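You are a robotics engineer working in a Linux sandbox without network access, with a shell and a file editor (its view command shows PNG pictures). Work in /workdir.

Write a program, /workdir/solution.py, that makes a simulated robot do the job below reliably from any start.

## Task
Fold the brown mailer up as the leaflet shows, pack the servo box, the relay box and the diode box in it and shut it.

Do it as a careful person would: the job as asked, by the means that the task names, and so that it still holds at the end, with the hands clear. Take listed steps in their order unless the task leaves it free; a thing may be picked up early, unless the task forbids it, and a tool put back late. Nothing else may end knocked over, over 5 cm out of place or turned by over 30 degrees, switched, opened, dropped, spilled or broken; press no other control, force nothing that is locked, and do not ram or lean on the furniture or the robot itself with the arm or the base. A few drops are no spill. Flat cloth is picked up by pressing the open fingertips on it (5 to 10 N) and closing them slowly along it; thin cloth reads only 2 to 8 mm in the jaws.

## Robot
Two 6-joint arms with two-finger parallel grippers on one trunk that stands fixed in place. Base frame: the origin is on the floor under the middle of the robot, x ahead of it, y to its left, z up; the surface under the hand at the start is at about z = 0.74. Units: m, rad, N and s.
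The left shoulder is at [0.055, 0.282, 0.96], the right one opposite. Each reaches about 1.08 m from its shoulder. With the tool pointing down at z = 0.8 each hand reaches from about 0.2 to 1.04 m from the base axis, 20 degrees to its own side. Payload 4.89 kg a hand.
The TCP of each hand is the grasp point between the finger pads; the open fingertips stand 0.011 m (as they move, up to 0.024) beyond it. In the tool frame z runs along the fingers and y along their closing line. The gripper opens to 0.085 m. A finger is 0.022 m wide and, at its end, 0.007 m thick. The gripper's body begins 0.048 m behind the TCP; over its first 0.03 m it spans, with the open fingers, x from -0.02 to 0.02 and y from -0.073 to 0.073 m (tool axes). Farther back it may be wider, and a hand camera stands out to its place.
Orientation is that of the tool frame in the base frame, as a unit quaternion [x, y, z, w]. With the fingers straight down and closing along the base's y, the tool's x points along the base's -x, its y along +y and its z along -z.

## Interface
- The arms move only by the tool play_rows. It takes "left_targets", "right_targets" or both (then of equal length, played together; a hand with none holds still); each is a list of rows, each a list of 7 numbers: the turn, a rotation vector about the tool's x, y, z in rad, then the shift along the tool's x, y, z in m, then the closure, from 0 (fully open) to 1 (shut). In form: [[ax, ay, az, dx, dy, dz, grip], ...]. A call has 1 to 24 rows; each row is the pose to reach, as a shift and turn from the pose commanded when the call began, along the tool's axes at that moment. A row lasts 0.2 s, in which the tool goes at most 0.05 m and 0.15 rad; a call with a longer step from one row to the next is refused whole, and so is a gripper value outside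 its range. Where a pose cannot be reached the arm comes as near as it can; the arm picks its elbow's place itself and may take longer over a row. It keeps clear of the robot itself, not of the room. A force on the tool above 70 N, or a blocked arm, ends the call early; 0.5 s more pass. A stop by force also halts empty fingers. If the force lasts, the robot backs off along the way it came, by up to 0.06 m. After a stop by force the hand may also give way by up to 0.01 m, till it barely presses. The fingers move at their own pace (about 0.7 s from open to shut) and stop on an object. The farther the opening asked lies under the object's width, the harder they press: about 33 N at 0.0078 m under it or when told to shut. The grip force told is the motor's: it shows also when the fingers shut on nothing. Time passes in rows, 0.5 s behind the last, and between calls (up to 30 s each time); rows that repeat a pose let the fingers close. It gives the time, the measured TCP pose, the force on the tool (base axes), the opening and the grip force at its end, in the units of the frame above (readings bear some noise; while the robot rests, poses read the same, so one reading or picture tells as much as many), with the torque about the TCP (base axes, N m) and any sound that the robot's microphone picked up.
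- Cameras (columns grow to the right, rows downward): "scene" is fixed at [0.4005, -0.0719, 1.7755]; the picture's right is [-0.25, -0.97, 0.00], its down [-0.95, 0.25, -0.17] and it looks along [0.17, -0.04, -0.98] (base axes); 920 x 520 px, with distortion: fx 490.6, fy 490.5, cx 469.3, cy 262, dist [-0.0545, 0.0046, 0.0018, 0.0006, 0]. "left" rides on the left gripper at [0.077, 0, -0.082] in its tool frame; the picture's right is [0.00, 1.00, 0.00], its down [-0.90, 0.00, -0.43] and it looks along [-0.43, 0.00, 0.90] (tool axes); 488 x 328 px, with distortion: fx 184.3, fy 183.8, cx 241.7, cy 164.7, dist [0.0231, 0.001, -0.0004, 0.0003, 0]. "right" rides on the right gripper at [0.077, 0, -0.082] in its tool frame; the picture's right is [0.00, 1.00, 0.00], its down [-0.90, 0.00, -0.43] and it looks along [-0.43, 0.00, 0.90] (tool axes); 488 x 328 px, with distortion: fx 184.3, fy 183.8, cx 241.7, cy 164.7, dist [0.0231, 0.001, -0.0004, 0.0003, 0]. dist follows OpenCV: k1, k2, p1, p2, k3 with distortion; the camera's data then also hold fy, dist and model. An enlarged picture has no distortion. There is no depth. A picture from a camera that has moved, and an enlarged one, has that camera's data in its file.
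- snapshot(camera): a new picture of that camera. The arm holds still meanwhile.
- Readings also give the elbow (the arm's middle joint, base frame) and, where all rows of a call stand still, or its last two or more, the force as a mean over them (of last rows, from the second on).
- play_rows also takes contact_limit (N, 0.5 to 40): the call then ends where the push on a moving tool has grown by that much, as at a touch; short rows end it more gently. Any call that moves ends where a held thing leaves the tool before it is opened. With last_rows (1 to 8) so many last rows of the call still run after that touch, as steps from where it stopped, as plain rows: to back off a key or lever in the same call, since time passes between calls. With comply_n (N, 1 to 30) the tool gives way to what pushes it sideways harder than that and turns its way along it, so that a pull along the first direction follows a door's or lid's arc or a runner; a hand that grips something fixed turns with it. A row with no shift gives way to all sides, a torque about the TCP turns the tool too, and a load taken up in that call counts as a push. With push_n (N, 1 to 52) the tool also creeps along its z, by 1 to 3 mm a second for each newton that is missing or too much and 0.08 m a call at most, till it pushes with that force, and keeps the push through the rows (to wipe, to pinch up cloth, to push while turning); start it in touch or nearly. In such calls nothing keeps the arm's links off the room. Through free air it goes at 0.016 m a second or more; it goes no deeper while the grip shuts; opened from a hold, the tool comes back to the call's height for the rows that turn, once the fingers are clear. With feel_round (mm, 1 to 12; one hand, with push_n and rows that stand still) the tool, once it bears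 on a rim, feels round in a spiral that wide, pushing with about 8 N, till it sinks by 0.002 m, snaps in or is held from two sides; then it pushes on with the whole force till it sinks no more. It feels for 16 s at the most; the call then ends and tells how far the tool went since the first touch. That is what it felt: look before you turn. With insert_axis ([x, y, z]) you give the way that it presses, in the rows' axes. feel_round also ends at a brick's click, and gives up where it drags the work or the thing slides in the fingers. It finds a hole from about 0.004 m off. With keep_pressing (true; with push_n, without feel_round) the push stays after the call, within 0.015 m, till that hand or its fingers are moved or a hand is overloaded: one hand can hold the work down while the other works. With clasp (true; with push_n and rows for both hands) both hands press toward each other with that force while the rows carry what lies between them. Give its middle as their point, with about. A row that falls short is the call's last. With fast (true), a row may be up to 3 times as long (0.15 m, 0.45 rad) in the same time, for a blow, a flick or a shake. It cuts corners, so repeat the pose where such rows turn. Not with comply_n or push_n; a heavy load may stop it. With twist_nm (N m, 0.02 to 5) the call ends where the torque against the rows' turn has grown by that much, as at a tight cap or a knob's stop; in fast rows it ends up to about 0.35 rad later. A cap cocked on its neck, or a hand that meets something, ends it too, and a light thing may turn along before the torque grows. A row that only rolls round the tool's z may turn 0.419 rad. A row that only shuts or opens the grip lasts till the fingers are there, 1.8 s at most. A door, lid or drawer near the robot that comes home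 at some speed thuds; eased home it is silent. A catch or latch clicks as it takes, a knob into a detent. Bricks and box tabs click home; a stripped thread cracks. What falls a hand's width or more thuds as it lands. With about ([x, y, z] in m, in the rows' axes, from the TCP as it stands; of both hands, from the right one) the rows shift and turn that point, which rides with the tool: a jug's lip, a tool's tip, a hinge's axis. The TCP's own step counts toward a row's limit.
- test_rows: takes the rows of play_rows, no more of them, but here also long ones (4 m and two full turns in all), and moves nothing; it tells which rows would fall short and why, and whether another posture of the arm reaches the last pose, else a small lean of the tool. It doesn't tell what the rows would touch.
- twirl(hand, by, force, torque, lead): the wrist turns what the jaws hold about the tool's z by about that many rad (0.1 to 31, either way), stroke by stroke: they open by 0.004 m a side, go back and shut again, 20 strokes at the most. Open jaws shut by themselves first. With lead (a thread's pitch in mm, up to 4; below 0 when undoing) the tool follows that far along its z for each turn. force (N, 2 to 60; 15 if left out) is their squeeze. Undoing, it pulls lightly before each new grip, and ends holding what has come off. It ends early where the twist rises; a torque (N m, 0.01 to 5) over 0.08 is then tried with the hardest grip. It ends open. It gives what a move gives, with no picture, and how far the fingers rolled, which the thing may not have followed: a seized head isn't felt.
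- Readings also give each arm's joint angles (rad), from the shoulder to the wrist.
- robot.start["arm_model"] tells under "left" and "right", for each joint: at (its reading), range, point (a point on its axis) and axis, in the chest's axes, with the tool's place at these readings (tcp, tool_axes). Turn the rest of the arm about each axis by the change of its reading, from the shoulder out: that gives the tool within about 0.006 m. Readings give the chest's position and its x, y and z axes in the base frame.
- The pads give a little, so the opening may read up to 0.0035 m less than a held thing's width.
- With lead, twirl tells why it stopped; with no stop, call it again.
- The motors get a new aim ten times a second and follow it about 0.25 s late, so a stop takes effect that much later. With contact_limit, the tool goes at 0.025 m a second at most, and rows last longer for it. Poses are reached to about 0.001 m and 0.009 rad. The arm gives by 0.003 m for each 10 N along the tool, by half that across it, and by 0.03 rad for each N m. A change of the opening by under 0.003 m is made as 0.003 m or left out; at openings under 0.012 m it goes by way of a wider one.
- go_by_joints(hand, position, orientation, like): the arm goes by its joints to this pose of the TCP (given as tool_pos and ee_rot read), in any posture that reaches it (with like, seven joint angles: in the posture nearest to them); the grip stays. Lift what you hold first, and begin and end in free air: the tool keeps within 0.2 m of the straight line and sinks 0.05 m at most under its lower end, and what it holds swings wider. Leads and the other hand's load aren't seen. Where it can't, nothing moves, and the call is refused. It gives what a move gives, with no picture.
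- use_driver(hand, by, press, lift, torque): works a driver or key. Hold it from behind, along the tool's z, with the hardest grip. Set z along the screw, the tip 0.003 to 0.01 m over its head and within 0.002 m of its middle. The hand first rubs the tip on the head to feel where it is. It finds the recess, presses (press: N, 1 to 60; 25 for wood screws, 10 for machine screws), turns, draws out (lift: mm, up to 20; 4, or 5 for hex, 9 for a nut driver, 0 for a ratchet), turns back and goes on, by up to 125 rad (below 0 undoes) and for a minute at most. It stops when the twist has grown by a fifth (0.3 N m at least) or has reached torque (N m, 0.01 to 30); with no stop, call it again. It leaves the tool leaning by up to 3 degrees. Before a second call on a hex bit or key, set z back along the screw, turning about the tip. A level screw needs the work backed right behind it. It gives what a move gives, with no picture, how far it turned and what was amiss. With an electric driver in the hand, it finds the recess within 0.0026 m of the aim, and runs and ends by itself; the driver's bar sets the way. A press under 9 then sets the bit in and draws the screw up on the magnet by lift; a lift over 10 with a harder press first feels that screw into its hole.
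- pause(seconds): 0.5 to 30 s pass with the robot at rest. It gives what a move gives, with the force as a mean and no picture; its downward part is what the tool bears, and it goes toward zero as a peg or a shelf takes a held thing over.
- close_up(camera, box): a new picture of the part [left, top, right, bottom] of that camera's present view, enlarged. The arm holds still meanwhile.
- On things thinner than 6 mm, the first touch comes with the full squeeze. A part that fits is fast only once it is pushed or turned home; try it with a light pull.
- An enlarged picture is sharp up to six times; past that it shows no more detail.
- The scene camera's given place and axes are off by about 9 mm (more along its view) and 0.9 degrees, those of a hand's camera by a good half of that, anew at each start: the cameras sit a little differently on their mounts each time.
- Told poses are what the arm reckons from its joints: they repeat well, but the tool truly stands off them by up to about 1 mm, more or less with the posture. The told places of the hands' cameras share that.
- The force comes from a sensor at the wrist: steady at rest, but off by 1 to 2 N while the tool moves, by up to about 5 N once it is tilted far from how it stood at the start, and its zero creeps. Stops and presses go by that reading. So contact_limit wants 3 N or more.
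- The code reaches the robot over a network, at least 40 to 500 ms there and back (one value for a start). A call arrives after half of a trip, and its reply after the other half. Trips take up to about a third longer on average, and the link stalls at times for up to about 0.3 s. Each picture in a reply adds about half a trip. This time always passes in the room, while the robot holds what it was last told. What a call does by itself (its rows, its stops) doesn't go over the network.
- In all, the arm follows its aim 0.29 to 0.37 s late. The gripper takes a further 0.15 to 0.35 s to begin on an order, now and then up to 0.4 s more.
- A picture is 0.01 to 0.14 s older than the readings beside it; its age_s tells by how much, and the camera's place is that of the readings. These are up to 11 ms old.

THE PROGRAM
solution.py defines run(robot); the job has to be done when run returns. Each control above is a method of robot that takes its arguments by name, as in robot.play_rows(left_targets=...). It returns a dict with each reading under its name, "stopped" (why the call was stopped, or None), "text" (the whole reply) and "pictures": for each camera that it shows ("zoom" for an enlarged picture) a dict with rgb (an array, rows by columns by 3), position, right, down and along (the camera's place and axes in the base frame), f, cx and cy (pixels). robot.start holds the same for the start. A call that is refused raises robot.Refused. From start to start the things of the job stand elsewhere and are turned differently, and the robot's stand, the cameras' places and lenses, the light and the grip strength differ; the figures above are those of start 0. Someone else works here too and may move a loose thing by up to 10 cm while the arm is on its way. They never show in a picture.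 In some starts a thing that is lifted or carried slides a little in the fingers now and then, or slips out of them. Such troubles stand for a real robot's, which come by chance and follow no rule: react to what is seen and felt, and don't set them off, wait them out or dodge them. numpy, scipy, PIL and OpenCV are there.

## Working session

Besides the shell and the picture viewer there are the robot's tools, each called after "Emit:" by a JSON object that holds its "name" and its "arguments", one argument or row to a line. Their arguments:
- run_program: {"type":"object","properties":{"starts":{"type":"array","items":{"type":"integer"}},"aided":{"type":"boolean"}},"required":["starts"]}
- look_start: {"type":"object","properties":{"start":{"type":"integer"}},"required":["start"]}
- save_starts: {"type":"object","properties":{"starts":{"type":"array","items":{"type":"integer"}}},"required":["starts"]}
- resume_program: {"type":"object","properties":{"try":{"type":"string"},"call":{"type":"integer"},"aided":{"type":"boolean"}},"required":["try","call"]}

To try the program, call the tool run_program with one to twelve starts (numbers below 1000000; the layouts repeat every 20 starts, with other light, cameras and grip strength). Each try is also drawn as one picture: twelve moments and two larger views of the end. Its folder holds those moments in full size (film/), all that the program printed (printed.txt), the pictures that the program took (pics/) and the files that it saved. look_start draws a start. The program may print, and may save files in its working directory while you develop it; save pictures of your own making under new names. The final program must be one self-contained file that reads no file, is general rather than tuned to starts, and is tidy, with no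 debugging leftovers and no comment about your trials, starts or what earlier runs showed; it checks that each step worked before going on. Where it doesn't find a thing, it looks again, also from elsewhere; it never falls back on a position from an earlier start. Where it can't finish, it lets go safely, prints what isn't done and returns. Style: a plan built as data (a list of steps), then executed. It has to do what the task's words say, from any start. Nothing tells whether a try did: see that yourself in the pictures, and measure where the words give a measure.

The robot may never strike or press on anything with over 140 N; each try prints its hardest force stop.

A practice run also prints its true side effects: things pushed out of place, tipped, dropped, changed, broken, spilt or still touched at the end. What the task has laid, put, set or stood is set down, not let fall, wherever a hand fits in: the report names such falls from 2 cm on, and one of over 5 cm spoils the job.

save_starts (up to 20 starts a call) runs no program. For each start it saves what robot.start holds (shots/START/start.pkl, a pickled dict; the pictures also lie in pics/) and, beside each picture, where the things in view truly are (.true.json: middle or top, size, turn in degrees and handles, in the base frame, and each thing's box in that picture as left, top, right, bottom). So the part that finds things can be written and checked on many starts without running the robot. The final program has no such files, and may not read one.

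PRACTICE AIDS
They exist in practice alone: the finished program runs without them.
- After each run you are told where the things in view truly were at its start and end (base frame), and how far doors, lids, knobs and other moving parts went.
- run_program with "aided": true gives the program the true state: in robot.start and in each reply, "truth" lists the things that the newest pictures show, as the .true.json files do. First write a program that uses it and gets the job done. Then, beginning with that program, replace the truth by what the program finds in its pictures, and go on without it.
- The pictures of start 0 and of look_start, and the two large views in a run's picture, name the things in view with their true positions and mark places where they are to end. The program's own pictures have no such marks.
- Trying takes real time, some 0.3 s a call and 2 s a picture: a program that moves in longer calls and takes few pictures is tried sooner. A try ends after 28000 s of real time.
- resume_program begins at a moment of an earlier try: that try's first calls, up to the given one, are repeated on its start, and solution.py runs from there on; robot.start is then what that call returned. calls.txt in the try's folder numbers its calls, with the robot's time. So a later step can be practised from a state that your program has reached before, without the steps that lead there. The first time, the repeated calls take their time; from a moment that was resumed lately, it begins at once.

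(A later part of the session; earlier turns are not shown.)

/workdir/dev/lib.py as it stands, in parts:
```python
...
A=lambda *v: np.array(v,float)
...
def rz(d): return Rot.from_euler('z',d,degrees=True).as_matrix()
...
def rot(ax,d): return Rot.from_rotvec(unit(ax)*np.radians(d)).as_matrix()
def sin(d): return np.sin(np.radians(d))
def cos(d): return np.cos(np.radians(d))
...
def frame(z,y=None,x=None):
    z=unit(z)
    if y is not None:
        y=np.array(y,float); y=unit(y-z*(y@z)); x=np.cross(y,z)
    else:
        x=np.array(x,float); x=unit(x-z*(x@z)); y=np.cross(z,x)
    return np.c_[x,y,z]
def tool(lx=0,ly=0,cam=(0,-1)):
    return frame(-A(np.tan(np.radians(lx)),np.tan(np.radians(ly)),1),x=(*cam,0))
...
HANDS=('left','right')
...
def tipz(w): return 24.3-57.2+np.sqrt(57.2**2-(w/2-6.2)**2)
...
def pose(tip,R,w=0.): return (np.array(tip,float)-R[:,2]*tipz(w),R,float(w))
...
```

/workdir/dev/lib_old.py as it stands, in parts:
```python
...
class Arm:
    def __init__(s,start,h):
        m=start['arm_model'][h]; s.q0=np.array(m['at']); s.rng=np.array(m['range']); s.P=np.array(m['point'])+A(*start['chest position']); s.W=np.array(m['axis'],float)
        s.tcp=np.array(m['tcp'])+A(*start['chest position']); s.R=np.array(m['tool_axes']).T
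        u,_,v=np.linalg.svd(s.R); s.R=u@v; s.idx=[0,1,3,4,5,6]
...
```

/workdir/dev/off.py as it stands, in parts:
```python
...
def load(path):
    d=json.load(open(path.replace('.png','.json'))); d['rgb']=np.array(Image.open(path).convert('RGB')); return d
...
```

View /workdir/v/a.png

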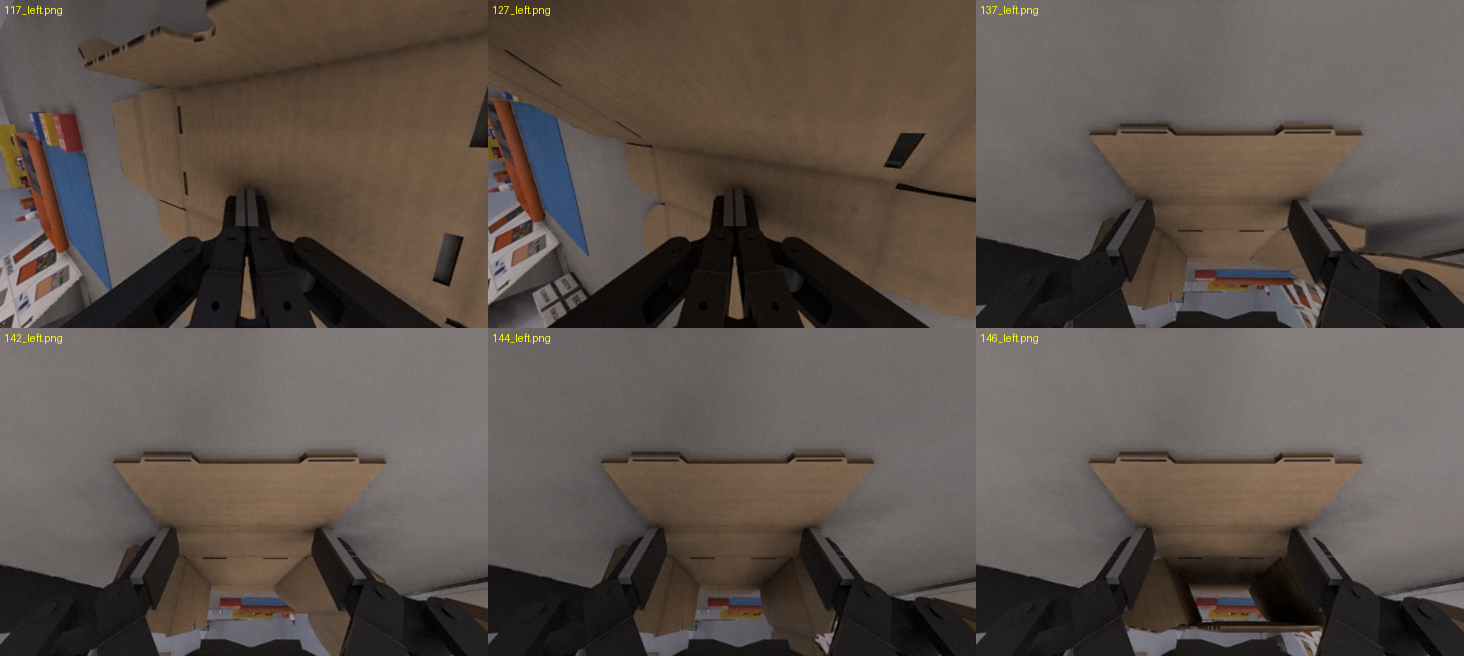

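```bash
cd /workdir; cat > dev/model.py <<'EOF'
def mirrored(half): return half+[(-x,y) for x,y in half[::-1]]
def make_panels():
    P={'base':(None,None,None,mirrored([(88,-54),(88,54)])),
       'FW':('base',(0,-54),(0,-1),mirrored([(0,-101.3),(7,-104.2),(10,-111.3),(85,-111.3),(85,-54)])[:-1]),
       'BW':('base',(0,54),(0,1),mirrored([(85,54),(85,112)])),
       'LID':('BW',(0,112),(0,1),mirrored([(77,112),(77,216.6)])),
       'TF':('LID',(0,216.6),(0,1),mirrored([(70,216.6),(70,248),(64,262),(50,267.8)]))}
    for n,s in (('L',-1),('R',1)):
        m=lambda pts: [(s*x,y) for x,y in pts]; ear=[(85,57),(134.5,57),(134.5,95),(110,109),(85,109)]
        P[n+'FE']=('FW',(s*85,0),(s,0),m([(x,-y) for x,y in ear])); P[n+'BE']=('BW',(s*85,0),(s,0),m(ear))
        P[n+'OW']=('base',(s*88,0),(s,0),m([(88,-55.5),(146.4,-55.5),(146.4,55.5),(88,55.5)]))
        P[n+'WT']=(n+'OW',(s*146.4,0),(s,0),m([(146.4,-52),(153.3,-52),(153.3,52),(146.4,52)]))
        P[n+'IW']=(n+'WT',(s*153.3,0),(s,0),m([(153.3,-51),(210,-48),(210,48),(153.3,51)]))
        P[n+'LW']=('LID',(s*77,0),(s,0),m([(77,114),(85,114.5),(100,124),(115,142),(126,160),(126,194),(77,210)]))
    return P
PANELS=make_panels()
def place(name,ang):
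    """(R,t): flat-blank coordinates of a panel -> mailer frame"""
    parent,piv,out,_=PANELS[name]
    if parent is None: return np.eye(3),np.zeros(3)
    R,t=place(parent,ang); p=A(*piv,1.4); Q=rot(np.cross(A(*out,0),Z),ang.get(name,0))
    return R@Q,t+R@(p-Q@p)
EOF
cat > dev/geo.py <<'EOF'
import sys,glob
for f in ('lib','model'): exec(open(f'/workdir/dev/{f}.py').read())
from scipy.spatial import cKDTree
def sample(poly,st=3):
    p=np.array(poly,np.float32); lo,hi=p.min(0),p.max(0)
    g=np.stack(np.meshgrid(np.arange(lo[0],hi[0]+.1,st),np.arange(lo[1],hi[1]+.1,st)),-1).reshape(-1,2)
    g=[q for q in g if cv2.pointPolygonTest(p,tuple(map(float,q)),False)>=0]
    for a,b in zip(p,np.roll(p,-1,0)): g+=list(np.linspace(a,b,int(np.linalg.norm(b-a)/st)+2))
    return np.c_[np.array(g),np.full(len(g),1.4)]
SAMP={n:sample(v[3]) for n,v in PANELS.items()}
def card(ang): 
    return {n:SAMP[n]@place(n,ang)[0].T+place(n,ang)[1] for n in PANELS}
def hp(w,st=4):
    t=tipz(w); h=w/2; parts={}
    def box(n,x0,x1,y0,y1,z0,z1):
        g=np.meshgrid(*[np.linspace(a,b,max(2,int(abs(b-a)/st)+1)) for a,b in ((x0,x1),(y0,y1),(z0,z1))]); parts.setdefault(n,[]).append(np.stack(g,-1).reshape(-1,3))
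    for s in (1,-1):
        box('pad',-11,11,s*h,s*(h+7),t-37,t)
        for d in range(6,45,4): box('stem',-7-d*.14,7+d*.14,s*(h+6),s*(h+13+.42*(d-6)),t-d,t-d)
        box('knuckle',-14,14,s*(h+1),s*(h+31),t-58,t-44)
        for f in np.linspace(0,1,9):
            y=(h+31)*(1-f)+f*(64+w*.1); z=(t-51)*(1-f)+f*(-66-w*.26); box('link',-16,16,s*(y-12),s*y,z-5,z+5)
            y=(h+7)*(1-f)+f*13; z=(t-44)*(1-f)+f*(-78); box('inner',-19,19,s*(y-6),s*(y+6),z-3,z+3)
    box('body',-20,20,-17,17,-60,-48); box('body',-30,30,-43,43,-110,-66); box('block',-56,-31,-17,17,-140,-82); box('cam',62,100,-17,17,-115,-80)
    for z in range(-290,-100,6):
        a=np.linspace(0,2*np.pi,48); r=40 if z>-170 else 48; parts.setdefault('wrist',[]).append(np.c_[r*np.cos(a),r*np.sin(a),np.full(48,z)])
    return {k:np.vstack(v) for k,v in parts.items()}
def world(q): return {k:q[0]+v@q[1].T for k,v in hp(q[2]).items()}
def report(q,ang,oth=None,lim=14,tag=''):
    H=world(q); C=card(ang); out=[]
    if oth is not None: C['HAND']=np.vstack(list(world(oth).values()))
    for n,c in C.items():
        T=cKDTree(c); best=sorted((T.query(v,distance_upper_bound=60)[0].min()-1.4,k) for k,v in H.items())
        b=[f'{k}:{d:.0f}' for d,k in best if d<lim and k!='stem'][:3]
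        if b: out.append(n+'['+' '.join(b)+']')
    lo=min((v[:,2].min(),k) for k,v in H.items() if k not in('pad','stem'))
    if lo[0]<25: out.append(f'table[{lo[1]}:{lo[0]:.0f}]')
    print(tag,' '.join(out))
START=pickle.load(open('/workdir/shots/16/start.pkl','rb'))
class Arm:
    def __init__(s,start,h):
        m=start['arm_model'][h]; s.q0=np.array(m['at']); s.rng=np.array(m['range']); s.P=np.array(m['point'])+A(*start['chest position']); s.W=np.array(m['axis'],float)
        s.tcp=np.array(m['tcp'])+A(*start['chest position']); s.R=np.array(m['tool_axes']).T
        u,_,v=np.linalg.svd(s.R); s.R=u@v; s.idx=[0,1,3,4,5,6]
    def fk(s,q):
        R=np.eye(3); t=np.zeros(3); pts=[]; axs=[]
        for i in s.idx:
            w=s.W[i]/np.linalg.norm(s.W[i]); pts.append(R@s.P[i]+t); axs.append(R@w)
            Ri=cv2.Rodrigues(w*(q[i]-s.q0[i]))[0]; t=t+R@(s.P[i]-Ri@s.P[i]); R=R@Ri
        return R@s.tcp+t,R@s.R,np.array(pts),np.array(axs)
    def ik(s,p,R,q=None):
        q=np.array(s.q0 if q is None else q,float)
        for _ in range(100):
            p1,R1,pts,axs=s.fk(q); e=np.r_[p-p1,0.3*cv2.Rodrigues(R@R1.T)[0].ravel()]
            if np.linalg.norm(e)<2e-4: return q,True
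            J=np.r_[np.cross(axs,p1-pts).T,0.3*axs.T]; dq=J.T@np.linalg.solve(J@J.T+1e-4*np.eye(6),e)
            q[s.idx]+=dq*min(1,0.2/np.abs(dq).max()); q=np.clip(q,s.rng[:,0],s.rng[:,1])
        return q,False
ARMS={h:Arm(START,h) for h in HANDS}
def joints(h,qs,c=(430,0),show=True):
    M=rz(-90); q=None; out=[]
    for p,R,w in qs:
        q,ok=ARMS[h].ik((A(*c,740)+M@p)/1000,M@R,q); pts=ARMS[h].fk(q)[2]; out.append(q)
        if show: print('   ',ok,np.degrees(q[[0,1,3,4,5,6]]).round(0),'w1',pts[3].round(2),'w2',pts[4].round(2),'w3',pts[5].round(2))
    return out
def polar(piv,out,phi,rad,off=1.4,up=Z): return piv+(out*cos(phi)+up*sin(phi))*rad+(out*sin(phi)-up*cos(phi))*off
EOF
cat > /tmp/t.py <<'EOF'
exec(open('/workdir/dev/geo.py').read())
def touch(P,n,R,w=0):
    # pad corner that leads along -n sits on P
    soft=lambda v: np.clip(v/.25,-1,1)
    return pose(P+R[:,0]*11*soft(R[:,0]@n)+R[:,1]*(7+w/2)*soft(R[:,1]@n),R,w)
hold=pose(A(-145,0,8),tool(-30,0,cam=(-1,0)),85)
qs=[]
for phi,u,c in ((50,(.72,.58,.38),(.6,-.8,0)),(60,(.72,.58,.38),(.6,-.8,0)),(75,(.72,.52,.45),(.6,-.8,0)),(90,(.68,.45,.58),(.6,-.8,0)),(105,(.55,.4,.72),(.6,-.8,0)),(120,(.35,.35,.87),(.5,-.8,0)),(135,(.1,.3,.95),(.3,-.9,0)),(150,(0,.25,1),(.2,-1,0)),(162,(0,.25,1),(.2,-1,0))):
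    R=frame(-A(*u),x=c); n=Y*sin(phi)-Z*cos(phi); q=touch(polar(A(45,54,1.4),Y,phi,44),n,R); qs.append(q)
    e=np.interp(phi,[137,145,154,161],[0,-20,-53,-77]); ph=max(phi,60)
    report(q,dict(FW=86,LFE=-37,RFE=-37,BW=ph,LID=min(3,(152-ph)*1.8),LBE=e,RBE=e),hold,tag=phi)
joints('right',qs)
EOF
python3 /tmp/t.py
```

```text
50 BW[pad:8] LID[link:3 knuckle:5 inner:12] RLW[link:-0 body:2 knuckle:7] table[link:1]
60 BW[pad:1 inner:11] LID[link:-1 knuckle:1 inner:4] RBE[inner:14] RLW[link:-1 body:-0 knuckle:1] table[link:5]
75 BW[pad:1 inner:12] LID[link:4 knuckle:4 inner:7] RLW[link:4 body:6 knuckle:7] table[link:19]
90 BW[pad:1] LID[pad:8 link:10 inner:11] RLW[inner:11 link:13 cam:14]
105 BW[pad:0] LID[pad:9] RLW[cam:14]
120 BW[pad:0] LID[pad:9]
135 BW[pad:-0] LID[pad:10]
150 BW[pad:0] LID[pad:11]
162 base[pad:10] BW[pad:-0] LID[pad:3] RBE[link:14]
    True [  5.  48.  91.  85.  40. -60.] w1 [ 0.63 -0.36  0.95] w2 [ 0.62 -0.24  0.95] w3 [ 0.62 -0.16  0.83]
    True [  5.  47.  92.  86.  40. -60.] w1 [ 0.62 -0.36  0.95] w2 [ 0.61 -0.24  0.95] w3 [ 0.61 -0.16  0.84]
    True [  5.  42.  99.  96.  40. -53.] w1 [ 0.59 -0.37  0.97] w2 [ 0.58 -0.24  0.97] w3 [ 0.59 -0.16  0.85]
    True [  6.  37. 106. 110.  43. -43.] w1 [ 0.55 -0.36  0.99] w2 [ 0.53 -0.23  0.99] w3 [ 0.57 -0.15  0.88]
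    True [ 10.  33. 109. 119.  52. -35.] w1 [ 0.52 -0.33  1.01] w2 [ 0.5  -0.21  1.01] w3 [ 0.55 -0.13  0.9 ]
    True [ 16.  30. 109. 123.  64. -21.] w1 [ 0.51 -0.28  1.03] w2 [ 0.47 -0.16  1.03] w3 [ 0.53 -0.1   0.92]
    True [ 23.  30. 106. 122.  78.   2.] w1 [ 0.5  -0.22  1.05] w2 [ 0.45 -0.11  1.05] w3 [ 0.51 -0.06  0.93]
    True [ 26.  30. 107. 124.  84.  14.] w1 [ 0.49 -0.2   1.04] w2 [ 0.43 -0.09  1.04] w3 [ 0.5  -0.04  0.92]
    True [ 27.  30. 108. 126.  84.  14.] w1 [ 0.48 -0.2   1.04] w2 [ 0.42 -0.09  1.04] w3 [ 0.49 -0.04  0.92]
```

```bash
cd /workdir; cat > /tmp/t.py <<'EOF'
exec(open('/workdir/dev/geo.py').read())
def touch(P,n,R,w=0):
    soft=lambda v: np.clip(v/.25,-1,1)
    return pose(P+R[:,0]*11*soft(R[:,0]@n)+R[:,1]*(7+w/2)*soft(R[:,1]@n),R,w)
hold=pose(A(-145,0,8),tool(-30,0,cam=(-1,0)),85)
for sgn in (1,):
  qs=[]
  for phi,u in ((45,(.62,.66,.45)),(58,(.62,.66,.45)),(66,(.62,.64,.46)),(75,(.62,.58,.52)),(90,(.6,.48,.64)),(105,(.52,.4,.75)),(120,(.35,.35,.87)),(135,(.1,.3,.95)),(150,(0,.25,1)),(162,(0,.25,1))):
    ph=max(phi,58); n=Y*sin(ph)-Z*cos(ph); R=frame(-A(*u),x=-sgn*(n if ph<=120 else Y*sin(120)-Z*cos(120))); q=touch(polar(A(45,54,1.4),Y,phi,44),n,R); qs.append(q)
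    e=np.interp(phi,[137,145,154,161],[0,-20,-53,-77])
    report(q,dict(FW=86,LFE=-37,RFE=-37,BW=ph,LID=min(3,(152-ph)*1.8),LBE=e,RBE=e),hold,tag=phi)
  joints('right',qs)
EOF
python3 /tmp/t.py
```

```text
45 BW[pad:10] LID[pad:13] RLW[cam:-1] table[link:15]
58 BW[pad:0 inner:10 knuckle:13] LID[pad:4 inner:6 link:12] RBE[link:10 knuckle:11 inner:13] RLW[cam:4 inner:6 link:10] table[link:22]
66 BW[pad:0 inner:11] LID[pad:5 inner:10] RBE[inner:14 link:14] RLW[cam:-1 inner:9 link:14] table[link:23]
75 BW[pad:0 inner:12] LID[pad:5 inner:11] RBE[inner:14] RLW[cam:-1 inner:11]
90 BW[pad:0 inner:14] LID[pad:5 inner:13] RLW[cam:-1 inner:13]
105 BW[pad:0] LID[pad:6] RLW[cam:4]
120 BW[pad:0] LID[pad:8]
135 BW[pad:0] LID[pad:11]
150 BW[pad:0] LID[pad:13]
162 base[pad:10] BW[pad:-0] LID[pad:5] RBE[link:14]
    True [  7.  49.  86.  83.  46. -10.] w1 [ 0.65 -0.34  0.96] w2 [ 0.64 -0.21  0.96] w3 [ 0.63 -0.14  0.84]
    True [ 7. 48. 88. 83. 46. -9.] w1 [ 0.64 -0.34  0.97] w2 [ 0.63 -0.21  0.97] w3 [ 0.62 -0.14  0.84]
    True [  7.  46.  90.  85.  46. -14.] w1 [ 0.63 -0.34  0.97] w2 [ 0.62 -0.21  0.97] w3 [ 0.62 -0.14  0.85]
    True [  7.  42.  95.  94.  46. -15.] w1 [ 0.6  -0.34  0.99] w2 [ 0.59 -0.22  0.99] w3 [ 0.6  -0.15  0.86]
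    True [  8.  36. 104. 109.  48. -15.] w1 [ 0.56 -0.34  1.  ] w2 [ 0.54 -0.21  1.  ] w3 [ 0.57 -0.14  0.89]
    True [ 11.  32. 109. 119.  54. -14.] w1 [ 0.52 -0.32  1.02] w2 [ 0.5  -0.2   1.02] w3 [ 0.55 -0.13  0.91]
    True [ 16.  30. 109. 123.  64.  -7.] w1 [ 0.51 -0.28  1.04] w2 [ 0.47 -0.16  1.04] w3 [ 0.53 -0.1   0.92]
    True [ 23.  30. 106. 122.  78.  16.] w1 [ 0.5  -0.22  1.05] w2 [ 0.45 -0.11  1.05] w3 [ 0.51 -0.06  0.93]
    True [ 26.  30. 107. 124.  84.  25.] w1 [ 0.49 -0.2   1.04] w2 [ 0.43 -0.09  1.04] w3 [ 0.5  -0.05  0.92]
    True [ 27.  30. 108. 126.  84.  26.] w1 [ 0.48 -0.2   1.04] w2 [ 0.42 -0.09  1.04] w3 [ 0.49 -0.05  0.92]
```

```bash
cd /workdir; cat >> dev/geo.py <<'EOF'
def touch(P,n,R,w=0):
    soft=lambda v: np.clip(v/.2,-1,1)
    return pose(P+R[:,0]*11*soft(R[:,0]@n)+R[:,1]*(7+w/2)*soft(R[:,1]@n),R,w)
def aim(az,lean,roll):
    # tool leaning by `lean` toward azimuth az; camera azimuth `roll` before leaning
    return rot(A(-sin(az),cos(az),0),lean)@tool(cam=(cos(roll),sin(roll)))
_H={}
def margin(q,T,oth=None):
    if q[2] not in _H:
        H=hp(q[2],6); far=np.vstack([v for k,v in H.items() if k not in('pad','stem')]); d=tipz(q[2])-far[:,2]
        _H[q[2]]=(far,np.interp(d,[40,130,300],[1,1.4,3]))
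    far,wt=_H[q[2]]; P=q[0]+far@q[1].T
    m=min(((T.query(P,distance_upper_bound=100)[0]-1.4)/wt).min(),(P[:,2]/wt).min()*.8)
    if oth is not None: m=min(m,(oth.query(P,distance_upper_bound=100)[0]/wt).min())
    return m
def tree(ang): return cKDTree(np.vstack(list(card(ang).values())))
def htree(q): return cKDTree(np.vstack(list(world(q).values())))
EOF
cat > /tmp/t.py <<'EOF'
exec(open('/workdir/dev/geo.py').read())
for ph in (58,70,90,110):
    T=tree(dict(FW=86,LFE=-37,RFE=-37,BW=ph,LID=3)); n=Y*sin(ph)-Z*cos(ph); res=[]
    for x in (50,68):
      for az in (25,35,45,55,65):
        for lean in (35,45,55,62):
          for roll in (-90,-70,-50,-30,0,30,60):
            R=aim(az,lean,roll)
            if -R[:,2]@n<.1: continue
            res.append((round(margin(touch(polar(A(x,54,1.4),Y,ph,46),n,R),T),1),x,az,lean,roll))
    res.sort(reverse=True); print(ph,[tuple(map(float,r)) for r in res[:4]]); print('   roll<=-30',[tuple(map(float,r)) for r in res if r[4]<=-30][:5])
EOF
time python3 /tmp/t.py
```

```text
58 [(6.6, 68.0, 65.0, 55.0, -90.0), (5.5, 68.0, 55.0, 62.0, -70.0), (5.2, 68.0, 65.0, 62.0, -70.0), (5.0, 68.0, 65.0, 62.0, -90.0)]
   roll<=-30 [(6.6, 68.0, 65.0, 55.0, -90.0), (5.5, 68.0, 55.0, 62.0, -70.0), (5.2, 68.0, 65.0, 62.0, -70.0), (5.0, 68.0, 65.0, 62.0, -90.0), (4.9, 50.0, 65.0, 55.0, -90.0)]
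70 [(13.4, 68.0, 65.0, 62.0, -70.0), (13.4, 68.0, 65.0, 62.0, -90.0), (12.7, 68.0, 55.0, 62.0, -70.0), (11.4, 68.0, 65.0, 62.0, -50.0)]
   roll<=-30 [(13.4, 68.0, 65.0, 62.0, -70.0), (13.4, 68.0, 65.0, 62.0, -90.0), (12.7, 68.0, 55.0, 62.0, -70.0), (11.4, 68.0, 65.0, 62.0, -50.0), (11.4, 50.0, 65.0, 62.0, -50.0)]
90 [(25.4, 68.0, 65.0, 55.0, -70.0), (24.7, 68.0, 65.0, 55.0, -90.0), (24.6, 68.0, 65.0, 62.0, -90.0), (24.6, 50.0, 65.0, 62.0, -90.0)]
   roll<=-30 [(25.4, 68.0, 65.0, 55.0, -70.0), (24.7, 68.0, 65.0, 55.0, -90.0), (24.6, 68.0, 65.0, 62.0, -90.0), (24.6, 50.0, 65.0, 62.0, -90.0), (24.0, 50.0, 65.0, 55.0, -90.0)]
110 [(31.2, 68.0, 65.0, 55.0, -90.0), (31.2, 50.0, 65.0, 55.0, -90.0), (30.3, 68.0, 65.0, 45.0, -70.0), (30.2, 50.0, 65.0, 45.0, -70.0)]
   roll<=-30 [(31.2, 68.0, 65.0, 55.0, -90.0), (31.2, 50.0, 65.0, 55.0, -90.0), (30.3, 68.0, 65.0, 45.0, -70.0), (30.2, 50.0, 65.0, 45.0, -70.0), (30.0, 68.0, 65.0, 45.0, -50.0)]
real	0m13.814s
user	0m13.985s
sys	0m0.032s
```

```bash
cd /workdir; ls; ls dev runs; cat dev/lib.py
```

```text
__pycache__
dev
pics
runs
shots
solution.py
start0
v
dev:
e1.py
e2.py
e3.py
e4.py
e5.py
e6.py
geo.py
lib.py
lib_old.py
mk.sh
model.py
mont.py
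off.py
s1.py
s2.py

runs:
002_start13
003_start8
004_start3
005_start3
006_start3
007_start3
008_start3
009_start3
010_start3
011_start3
012_start3
013_start2
014_start0
014_start16
014_start2
015_start16
016_start16
017_start16
018_start16
import numpy as np, cv2, time, pickle
from scipy.spatial.transform import Rotation as Rot
np.set_printoptions(precision=4, suppress=True, linewidth=200)
A=lambda *v: np.array(v,float)
X,Y,Z=np.eye(3)
TABLE=740.
def rz(d): return Rot.from_euler('z',d,degrees=True).as_matrix()
def ry(d): return Rot.from_euler('y',d,degrees=True).as_matrix()
def rx(d): return Rot.from_euler('x',d,degrees=True).as_matrix()
def rot(ax,d): return Rot.from_rotvec(unit(ax)*np.radians(d)).as_matrix()
def sin(d): return np.sin(np.radians(d))
def cos(d): return np.cos(np.radians(d))
def wrap(a,n=360): return (a+n/2)%n-n/2
def unit(v):
    v=np.array(v,float); return v/np.linalg.norm(v)
def frame(z,y=None,x=None):
    z=unit(z)
    if y is not None:
        y=np.array(y,float); y=unit(y-z*(y@z)); x=np.cross(y,z)
    else:
        x=np.array(x,float); x=unit(x-z*(x@z)); y=np.cross(z,x)
    return np.c_[x,y,z]
def tool(lx=0,ly=0,cam=(0,-1)):
    return frame(-A(np.tan(np.radians(lx)),np.tan(np.radians(ly)),1),x=(*cam,0))
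DOWN=tool(cam=(-1,0))
HANDS=('left','right')
def other(h): return 'left' if h=='right' else 'right'
def tipz(w): return 24.3-57.2+np.sqrt(57.2**2-(w/2-6.2)**2)
def hand_points(w):
    t=tipz(w); h=w/2; pts=[]
    def box(x0,x1,y0,y1,z0,z1,st=8):
        g=np.meshgrid(*[np.linspace(a,b,max(2,int(abs(b-a)/st)+1)) for a,b in ((x0,x1),(y0,y1),(z0,z1))]); pts.append(np.stack(g,-1).reshape(-1,3))
    for s in (1,-1):
        box(-11,11,s*h,s*(h+7),t-37,t); box(-7,7,s*(h+6),s*(h+13),t-45,t-6); box(-14,14,s*h,s*(h+31),t-58,t-44)
        for f in np.linspace(0,1,6):
            y=(h+31)*(1-f)+f*(64+w*.1); z=(t-51)*(1-f)+f*(-66-w*.26); box(-16,16,s*(y-12),s*y,z-5,z+5)
    box(-20,20,-43,43,-110,-52); box(-56,-31,-17,17,-140,-82); box(62,100,-17,17,-115,-80)
    for z in range(-290,-100,12):
        a=np.linspace(0,2*np.pi,24); r=40 if z>-170 else 48; pts.append(np.c_[r*np.cos(a),r*np.sin(a),np.full(24,z)])
    return np.vstack(pts)
def clearance(pl,pr):
    from scipy.spatial import cKDTree
    P=[p+hand_points(w)@R.T for p,R,w in (pl,pr)]
    return cKDTree(P[0]).query(P[1])[0].min()
class Bot:
    """poses: (tcp mm, R, opening mm) in the base frame"""
    def __init__(s,robot):
        s.r=robot; s.cmd={}; s.meas={}; s.n=0; s.truth={}; s.fresh=set(); s.unsure=set(); s.take(robot.start)
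        for h in HANDS:
            p,R,w=s.meas[h]; s.cmd[h]=(p,R,0. if w<3 else min(w,85.))
    def take(s,rep):
        if 'left_tool_pos' in rep:
            s.last=rep
            for h in HANDS: s.meas[h]=(np.array(rep[h+'_tool_pos'],float)*1000,Rot.from_quat(rep[h+'_ee_rot']).as_matrix(),rep[h+'_gripper_width']*1000)
        tr=rep.get('truth')
        if tr and rep.get('pictures'):
            if isinstance(tr,dict): tr=tr.get('things',tr)
            s.fresh=set()
            for t in tr: n=t['name'].replace('brown mailer ',''); s.truth[n]=t; s.fresh.add(n)
        return rep
    def call(s,name,**k):
        s.n+=1; rep=s.take(getattr(s.r,name)(**k))
        extra=[l for l in rep['text'].split('\n') if l.strip() and not l.startswith(('left_','right_','t:','chest','left joints allow','right joints allow','stops so far'))]
        if extra and name not in('snapshot','close_up'): print('   note',s.n,str(extra)[:300])
        if rep.get('stopped'): print('   STOP',s.n,rep['stopped'])
        return rep
    def rows(s,h,poses):
        p0,R0,_=s.cmd[h]
        return [[*map(float,Rot.from_matrix(R0.T@R).as_rotvec()),*map(float,R0.T@(p-p0)/1000),float(np.clip(1-w/85,0,1))] for p,R,w in poses]
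    def dense(s,paths,step,turn):
        n=max(len(v) for v in paths.values()); out={h:[] for h in paths}; cur={h:s.cmd[h] for h in paths}
        for i in range(n):
            nxt={h:v[min(i,len(v)-1)] for h,v in paths.items()}
            rv={h:Rot.from_matrix(cur[h][1].T@nxt[h][1]).as_rotvec() for h in paths}
            m=int(np.ceil(max(max(1,np.linalg.norm(nxt[h][0]-cur[h][0])/step,np.linalg.norm(rv[h])/turn) for h in paths)-1e-9))
            for h in paths:
                for f in np.arange(1,m+1)/m:
                    out[h].append((cur[h][0]+(nxt[h][0]-cur[h][0])*f,cur[h][1]@Rot.from_rotvec(rv[h]*f).as_matrix(),cur[h][2]+(nxt[h][2]-cur[h][2])*f))
            cur=nxt
        return out
    def go(s,paths,step=45,turn=.145,free=False,**opt):
        d=s.dense(paths,step,turn); n=len(next(iter(d.values())))
        cl=min(clearance(*[d[h][i] if h in d else s.cmd[h] for h in HANDS]) for i in sorted({*range(0,n,3),n-1}))
        if cl<12: print('   TIGHT',s.n+1,round(cl))
        for i in range(0,n,24):
            rep=s.call('play_rows',**{h+'_targets':s.rows(h,d[h][i:i+24]) for h in d},**opt)
            for h in d:
                s.cmd[h]=d[h][i:i+24][-1]; off=s.meas[h][0]-s.cmd[h][0]
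                if rep['stopped'] or 'push_n' in opt or 'comply_n' in opt or np.linalg.norm(off)>15:
                    if np.linalg.norm(off)>15: print('   SHORT',s.n,h,off.round(1),s.last[h+'_joint angles'])
                    s.cmd[h]=(*s.meas[h][:2],s.cmd[h][2]); s.unsure.add(h)
            if rep['stopped']: break
        if free:
            for h in d:
                off=s.meas[h][0]-s.cmd[h][0]
                if h not in s.unsure and np.linalg.norm(off)>2: print('   drift',s.n,h,off.round(2))
                s.cmd[h]=(*s.meas[h][:2],s.cmd[h][2]); s.unsure.discard(h)
        return rep
    def snap(s,c='scene'): return s.call('snapshot',camera=c)['pictures'][c]
    def zoom(s,c,box): return s.call('close_up',camera=c,box=[int(b) for b in box])['pictures']['zoom']
    def F(s,h): return np.array(s.last[h+'_ft_force'])
    def angles(s):
        return ' '.join(f"{''.join(w[0] for w in n.split()).upper() if n!='lid' else 'LID'}={t['now']:.0f}" for n,t in sorted(s.truth.items()) if 'now' in t and n in s.fresh and abs(t['now'])>=1)
def project(pic,P):
    P=np.atleast_2d(P)/1000-np.array(pic['position'])
    z=P@np.array(pic['along']); x=P@np.array(pic['right'])/z; y=P@np.array(pic['down'])/z
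    if 'dist' in pic:
        k1,k2,p1,p2,k3=pic['dist']; r2=x*x+y*y; d=1+k1*r2+k2*r2**2+k3*r2**3
        x,y=x*d+2*p1*x*y+p2*(r2+2*x*x),y*d+p1*(r2+2*y*y)+2*p2*x*y
    return np.c_[x*pic['f']+pic['cx'],y*pic.get('fy',pic['f'])+pic['cy']]
def pose(tip,R,w=0.): return (np.array(tip,float)-R[:,2]*tipz(w),R,float(w))
def raised(q,d): return (q[0]+Z*d,q[1],q[2])
def jaws(q,w): return (q[0],q[1],float(w))
PIV={'front wall':(0,-54),'back wall':(0,54),'left outer wall':(-88,0),'right outer wall':(88,0)}
FLAT={'lid':(0,112),'tuck flap':(0,216.6),'left inner wall':(-153.3,0),'right inner wall':(153.3,0),'left wall top':(-146.4,0),'right wall top':(146.4,0)}
class Job:
    def __init__(s,robot):
        s.b=Bot(robot); s.floor={h:0. for h in HANDS}
        if 'brown mailer' not in s.b.truth: s.b.snap('scene')
        s.sync()
    def sync(s):
        T=s.b.truth; m=T['brown mailer']; src=[(0,0)]; dst=[m['centre'][:2]]
        for n,p in {**PIV,**FLAT}.items():
            if n in s.b.fresh and (n in PIV or T[n]['pivot'][2]<.743): src.append(p); dst.append(T[n]['pivot'][:2])
        src=np.array(src,float); dst=np.array(dst)*1000; a=src-src.mean(0); b=dst-dst.mean(0)
        yaw=np.degrees(np.arctan2((a[:,0]*b[:,1]-a[:,1]*b[:,0]).sum(),(a*b).sum()))
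        s.yaw=m['yaw']+np.clip(wrap(yaw-m['yaw']),-.5,.5) if len(src)>1 else m['yaw']; s.M=rz(s.yaw)
        s.c=A(*(dst.mean(0)-s.M[:2,:2]@src.mean(0)),TABLE); s.tilt=m['tilt']
    def look(s,tag='',cams=('scene',)):
        for c in cams:
            s.b.snap(c); s.sync(); print('LOOK',tag,s.b.n,s.b.last['t'],c,s.b.angles(),s.c[:2].round(1),round(s.yaw,1),s.tilt)
    def at(s,P,R,w=0): return pose(s.c+s.M@np.array(P,float),s.M@R,w)
    def tip(s,h):
        p,R,w=s.b.meas[h]; return s.M.T@(p+R[:,2]*tipz(min(w,85))-s.c)
    def F(s,h): return s.M.T@s.b.F(h)
    def rep(s,tag,h): print('  ',tag,s.b.n,s.b.last['t'],'tip',s.tip(h).round(1),'F',s.F(h).round(1),'oth',s.F(other(h)).round(1),'w',round(s.b.meas[h][2],1))
    def go(s,h,path,**k): return s.b.go({h:path},**k)
    def hold(s,h,P,R,w=0,force=25,up=60):
        P=np.array(P,float); lift=11*abs(R[2,0])+(7+w/2)*abs(R[2,1])
        s.go(h,[s.at(P+Z*up,R,w),s.at(P+Z*(lift+3),R,w)])
        s.go(h,[s.b.cmd[h]]*4,push_n=force,keep_pressing=True,insert_axis=list(map(float,s.b.cmd[h][1].T@-Z))); s.rep('hold',h)
    def up(s,h,d=80): s.go(h,[raised(s.b.cmd[h],d)],free=True)
    def away(s,*hs):
        s.b.go({h:[(A(*s.b.cmd[h][0][:2],max(s.b.cmd[h][0][2],930)),*s.b.cmd[h][1:]),(A(430,330 if h=='left' else -330,1000),DOWN,s.b.cmd[h][2])] for h in hs},free=True)
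```

```bash
cd /workdir; cat dev/s1.py dev/s2.py dev/e6.py dev/mk.sh
```

```text
def park(j,name,spot,h='right'):
    b=j.b; t=b.truth[name]; c=np.array(t['centre'])*1000; R=rz(wrap(t['yaw']-90,180))@DOWN
    g=pose(A(c[0],c[1],c[2]-6),R,38)
    j.go(h,[raised(jaws(g,65),120),jaws(g,65)]); j.go(h,[jaws(g,28)]); print(name,b.meas[h][2])
    q=pose(A(*spot,TABLE+5),DOWN,38)
    j.go(h,[raised(jaws(g,28),40),raised(jaws(q,28),40),jaws(q,28)]); j.go(h,[jaws(q,55)]); j.go(h,[raised(jaws(q,55),100)],free=True)
GRIPS=[(180,0),(-180,0),(0,-85),(0,240),(100,165),(-100,165),(108,80),(-108,80),(108,-80),(-108,-80),(0,165),(118,0),(-118,0)]
def slide(j,goal,yaw,force=6,step=20):
    b=j.b; turn=wrap(yaw-j.yaw); n=max(1,np.ceil(abs(turn)/75)); y1=j.yaw+turn/n
    mid=A(0,55,0); m0=j.c+j.M@mid; m1=A(*goal,TABLE)+rz(yaw)@mid
    def where(P,f): return m0+(m1-m0)*f+rz(j.yaw+turn/n*f)@(A(*P,0)-mid)
    def score(P,Q): return min(min((where(P,f)-where(Q,f))[1],260) for f in (0,.5,1))-.3*np.linalg.norm((A(*P,0)+A(*Q,0))/2-mid)
    P,Q=max(((P,Q) for P in GRIPS for Q in GRIPS),key=lambda pq:score(*pq)); pts=dict(left=P,right=Q); c0,y0=j.c,j.yaw
    Rs=dict(left=tool(0,12,cam=(-1,0)),right=tool(0,-12,cam=(-1,0))); z={h:2.8+1.5 for h in HANDS}
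    at=lambda h,f,dz=0: pose(where(pts[h],f)+Z*(z[h]+dz),Rs[h])
    b.go({h:[at(h,0,100),at(h,0,6)] for h in HANDS},free=True); F0={h:b.F(h)[2] for h in HANDS}
    for h in HANDS: z[h]-=1.5
    for k in range(3):
        b.go({h:[at(h,0)]*2 for h in HANDS},step=5); miss={h:force-(b.F(h)[2]-F0[h]) for h in HANDS}
        for h in HANDS: z[h]-=.42*miss[h]
        if max(map(abs,miss.values()))<3: break
    b.go({h:[at(h,f) for f in np.linspace(0,1,5)] for h in HANDS},step=step); print('  F',b.F('left'),b.F('right'))
    b.go({h:[at(h,1,6),at(h,1,150)] for h in HANDS},free=True)
    j.look('slid',['left']); print('  want',(m1-m0)[:2].round(1),round(y1-y0,1),'got',(j.c+j.M@mid-m0)[:2].round(1),round(j.yaw-y0,1))
def prepare(j,goal=(430,0)):
    j.away('left','right'); j.look('start')
    for k,n in enumerate(('relay box','diode box','servo box')): park(j,n,(430,-380-100*k))
    for k in range(5):
        slide(j,goal,-90)
        if abs(wrap(j.yaw+90))<4 and np.linalg.norm(j.c[:2]-goal)<12: break
def polar(piv,out,phi,rad,off=1.4,up=Z): return piv+(out*cos(phi)+up*sin(phi))*rad+(out*sin(phi)-up*cos(phi))*off
def corner(j,P,out,R):
    # pose with the closed fingers' leading bottom corner (narrow side) on P
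    return j.at(P+R[:,0]*11*np.sign(R[:,0]@out),R)
def edge_lift(j,h,piv,out,length,top,R,want=7,sag=0,step=5):
    b=j.b
    def at(phi,rad,dz): return corner(j,polar(piv,out,phi,rad)+Z*dz,out,R)
    j.go(h,[at(0,length+8,100),at(0,length+8,5)],free=True); F0=j.F(h); dz=-1.
    for k in range(3):
        j.go(h,[at(0,length+8,dz)],step=4); f=(j.F(h)-F0)[2]; j.rep('down',h)
        if f>1.5: break
        dz-=1.2
    z0=j.tip(h)[2]; dz+=(f-1)*.35; rad=length-want*.5
    for k in range(3):
        j.go(h,[at(0,rad,dz)],step=4); f=(j.F(h)-F0); f=f@out-.5*max(f[2],0); j.rep('edge',h)
        if f>want-1: break
        rad-=np.clip((want-f)*.6,.8,3)
    print('   rad',rad,'dz',dz,'z0',z0)
    for a,c in ((0,top/2),(top/2,top)):
        j.go(h,[at(p,rad-sag*min(1,p/15),z0) for p in np.linspace(a,c,5)[1:]],step=step); j.rep('lift',h)
    return at(top,length+12,0)
def front_wall(j):
    j.hold('left',(15,25,2.8),tool(-35,15))
    h='right'; piv=A(25,-54,1.4); R=tool()
    off=edge_lift(j,h,piv,-Y,57.3,45,R,want=10)
    j.go(h,[off]); j.look('lifted',['left']); piv=A(52,-54,1.4)
    P=lambda phi,rad,d: corner(j,polar(piv,-Y,phi,rad)-Z*d,-Y,R)
    j.go(h,[P(25,68,0),P(12,66,8)],free=True); j.go(h,[P(15,54,10)],step=5); j.rep('touch',h)
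    j.go(h,[P(p,54,12) for p in range(20,61,5)],step=8); j.rep(60,h); j.look('60',['left'])
    j.go(h,[P(p,56.5,12) for p in range(65,91,5)]+[P(p,46,0) for p in range(100,131,10)],step=10); j.rep(130,h); j.look('130',['left'])
    for p in (150,160,168):
        j.go(h,[P(p,46,0)],step=4); j.rep(p,h); j.look(p,['left'])
    j.go(h,[P(p,46,0) for p in (140,110,90,70)]+[raised(P(70,46,0),100)],step=20,free=True); j.look('FW',['left'])
def break_back(j,top=55):
    b=j.b; h='right'; j.up('left',60)
    j.hold('left',(-5,82,2.8),tool(-35,10),force=20)
    hinge=A(0,54,1.4)
    def P(psi,w):
        f=hinge+rx(-psi)@A(40,-108,0); turn=rx(-psi*.55)
        return j.at(f+turn@A(0,0,34),turn@tool(cam=(1,0)),w)
    j.go(h,[raised(P(0,40),60),P(0,40)]); j.go(h,[jaws(P(0,0),40),P(0,0)]); j.go(h,[P(0,0)]*2); j.rep('pinch',h)
    j.go(h,[P(p,0) for p in np.linspace(0,top/2,4)[1:]],step=12); j.rep('half',h)
    j.go(h,[P(p,0) for p in np.linspace(top/2,top,4)[1:]],step=12); j.rep('top',h); j.look('top',['left'])
    j.go(h,[P(p,0) for p in np.linspace(top,28,4)[1:]],step=15)
    j.go('left',[j.at((-60,70,90),tool(-35,10)),j.at((-145,0,110),tool(-30,0,cam=(-1,0)),85)],free=True)
    j.go(h,[P(p,0) for p in (20,10,1)],step=15); j.rep('down',h)
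    j.hold('left',(-145,0,2.8),tool(-30,0,cam=(-1,0)),w=85,up=30)
    j.go(h,[jaws(b.cmd[h],40)]); j.up(h,100); j.look('broken',['left'])
def back_wall(j,rest):
    h='right'; piv=A(-20,54,1.4)
    P=lambda phi,rad,d,l=0: corner(j,polar(piv,Y,phi,rad)-Z*d,Y,tool(0,l))
    j.go(h,[P(rest+25,235,0),P(rest,228,0),P(rest,228,24)],free=True); j.go(h,[P(rest,212,20)],step=8); j.rep('touch',h)
    j.go(h,[P(p,212,20) for p in np.linspace(rest,50,6)],step=20); j.rep(50,h); j.look('50',['left'])
    j.go(h,[P(p,212,25) for p in range(60,91,10)],step=25); j.rep(90,h); j.look('90',['left'])
    j.go(h,[P(p,r,0,l) for p,r,l in ((100,185,5),(112,150,10),(122,110,15),(128,75,15),(132,46,15))],step=20); j.rep(132,h); j.look('132',['left'])
    for p in (150,160,168):
        j.go(h,[P(p,46,0,15)],step=4); j.rep(p,h); j.look(p,['left'])
    j.go(h,[P(140,46,0,20),P(115,50,0,30),P(90,50,0,35),P(70,60,0,35),P(60,160,0,30),P(70,260,0,0)],step=20,free=True); j.look('BW',['left','right'])
def run(robot):
    j=Job(robot); b=j.b; j.look('',['left'])
    break_back(j); r=b.truth['back wall']['now']+b.truth['lid']['now']*.73; back_wall(j,r)
#!/bin/bash
cd /workdir; cat dev/lib.py "$@" > solution.py; python3 -m py_compile solution.py
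```

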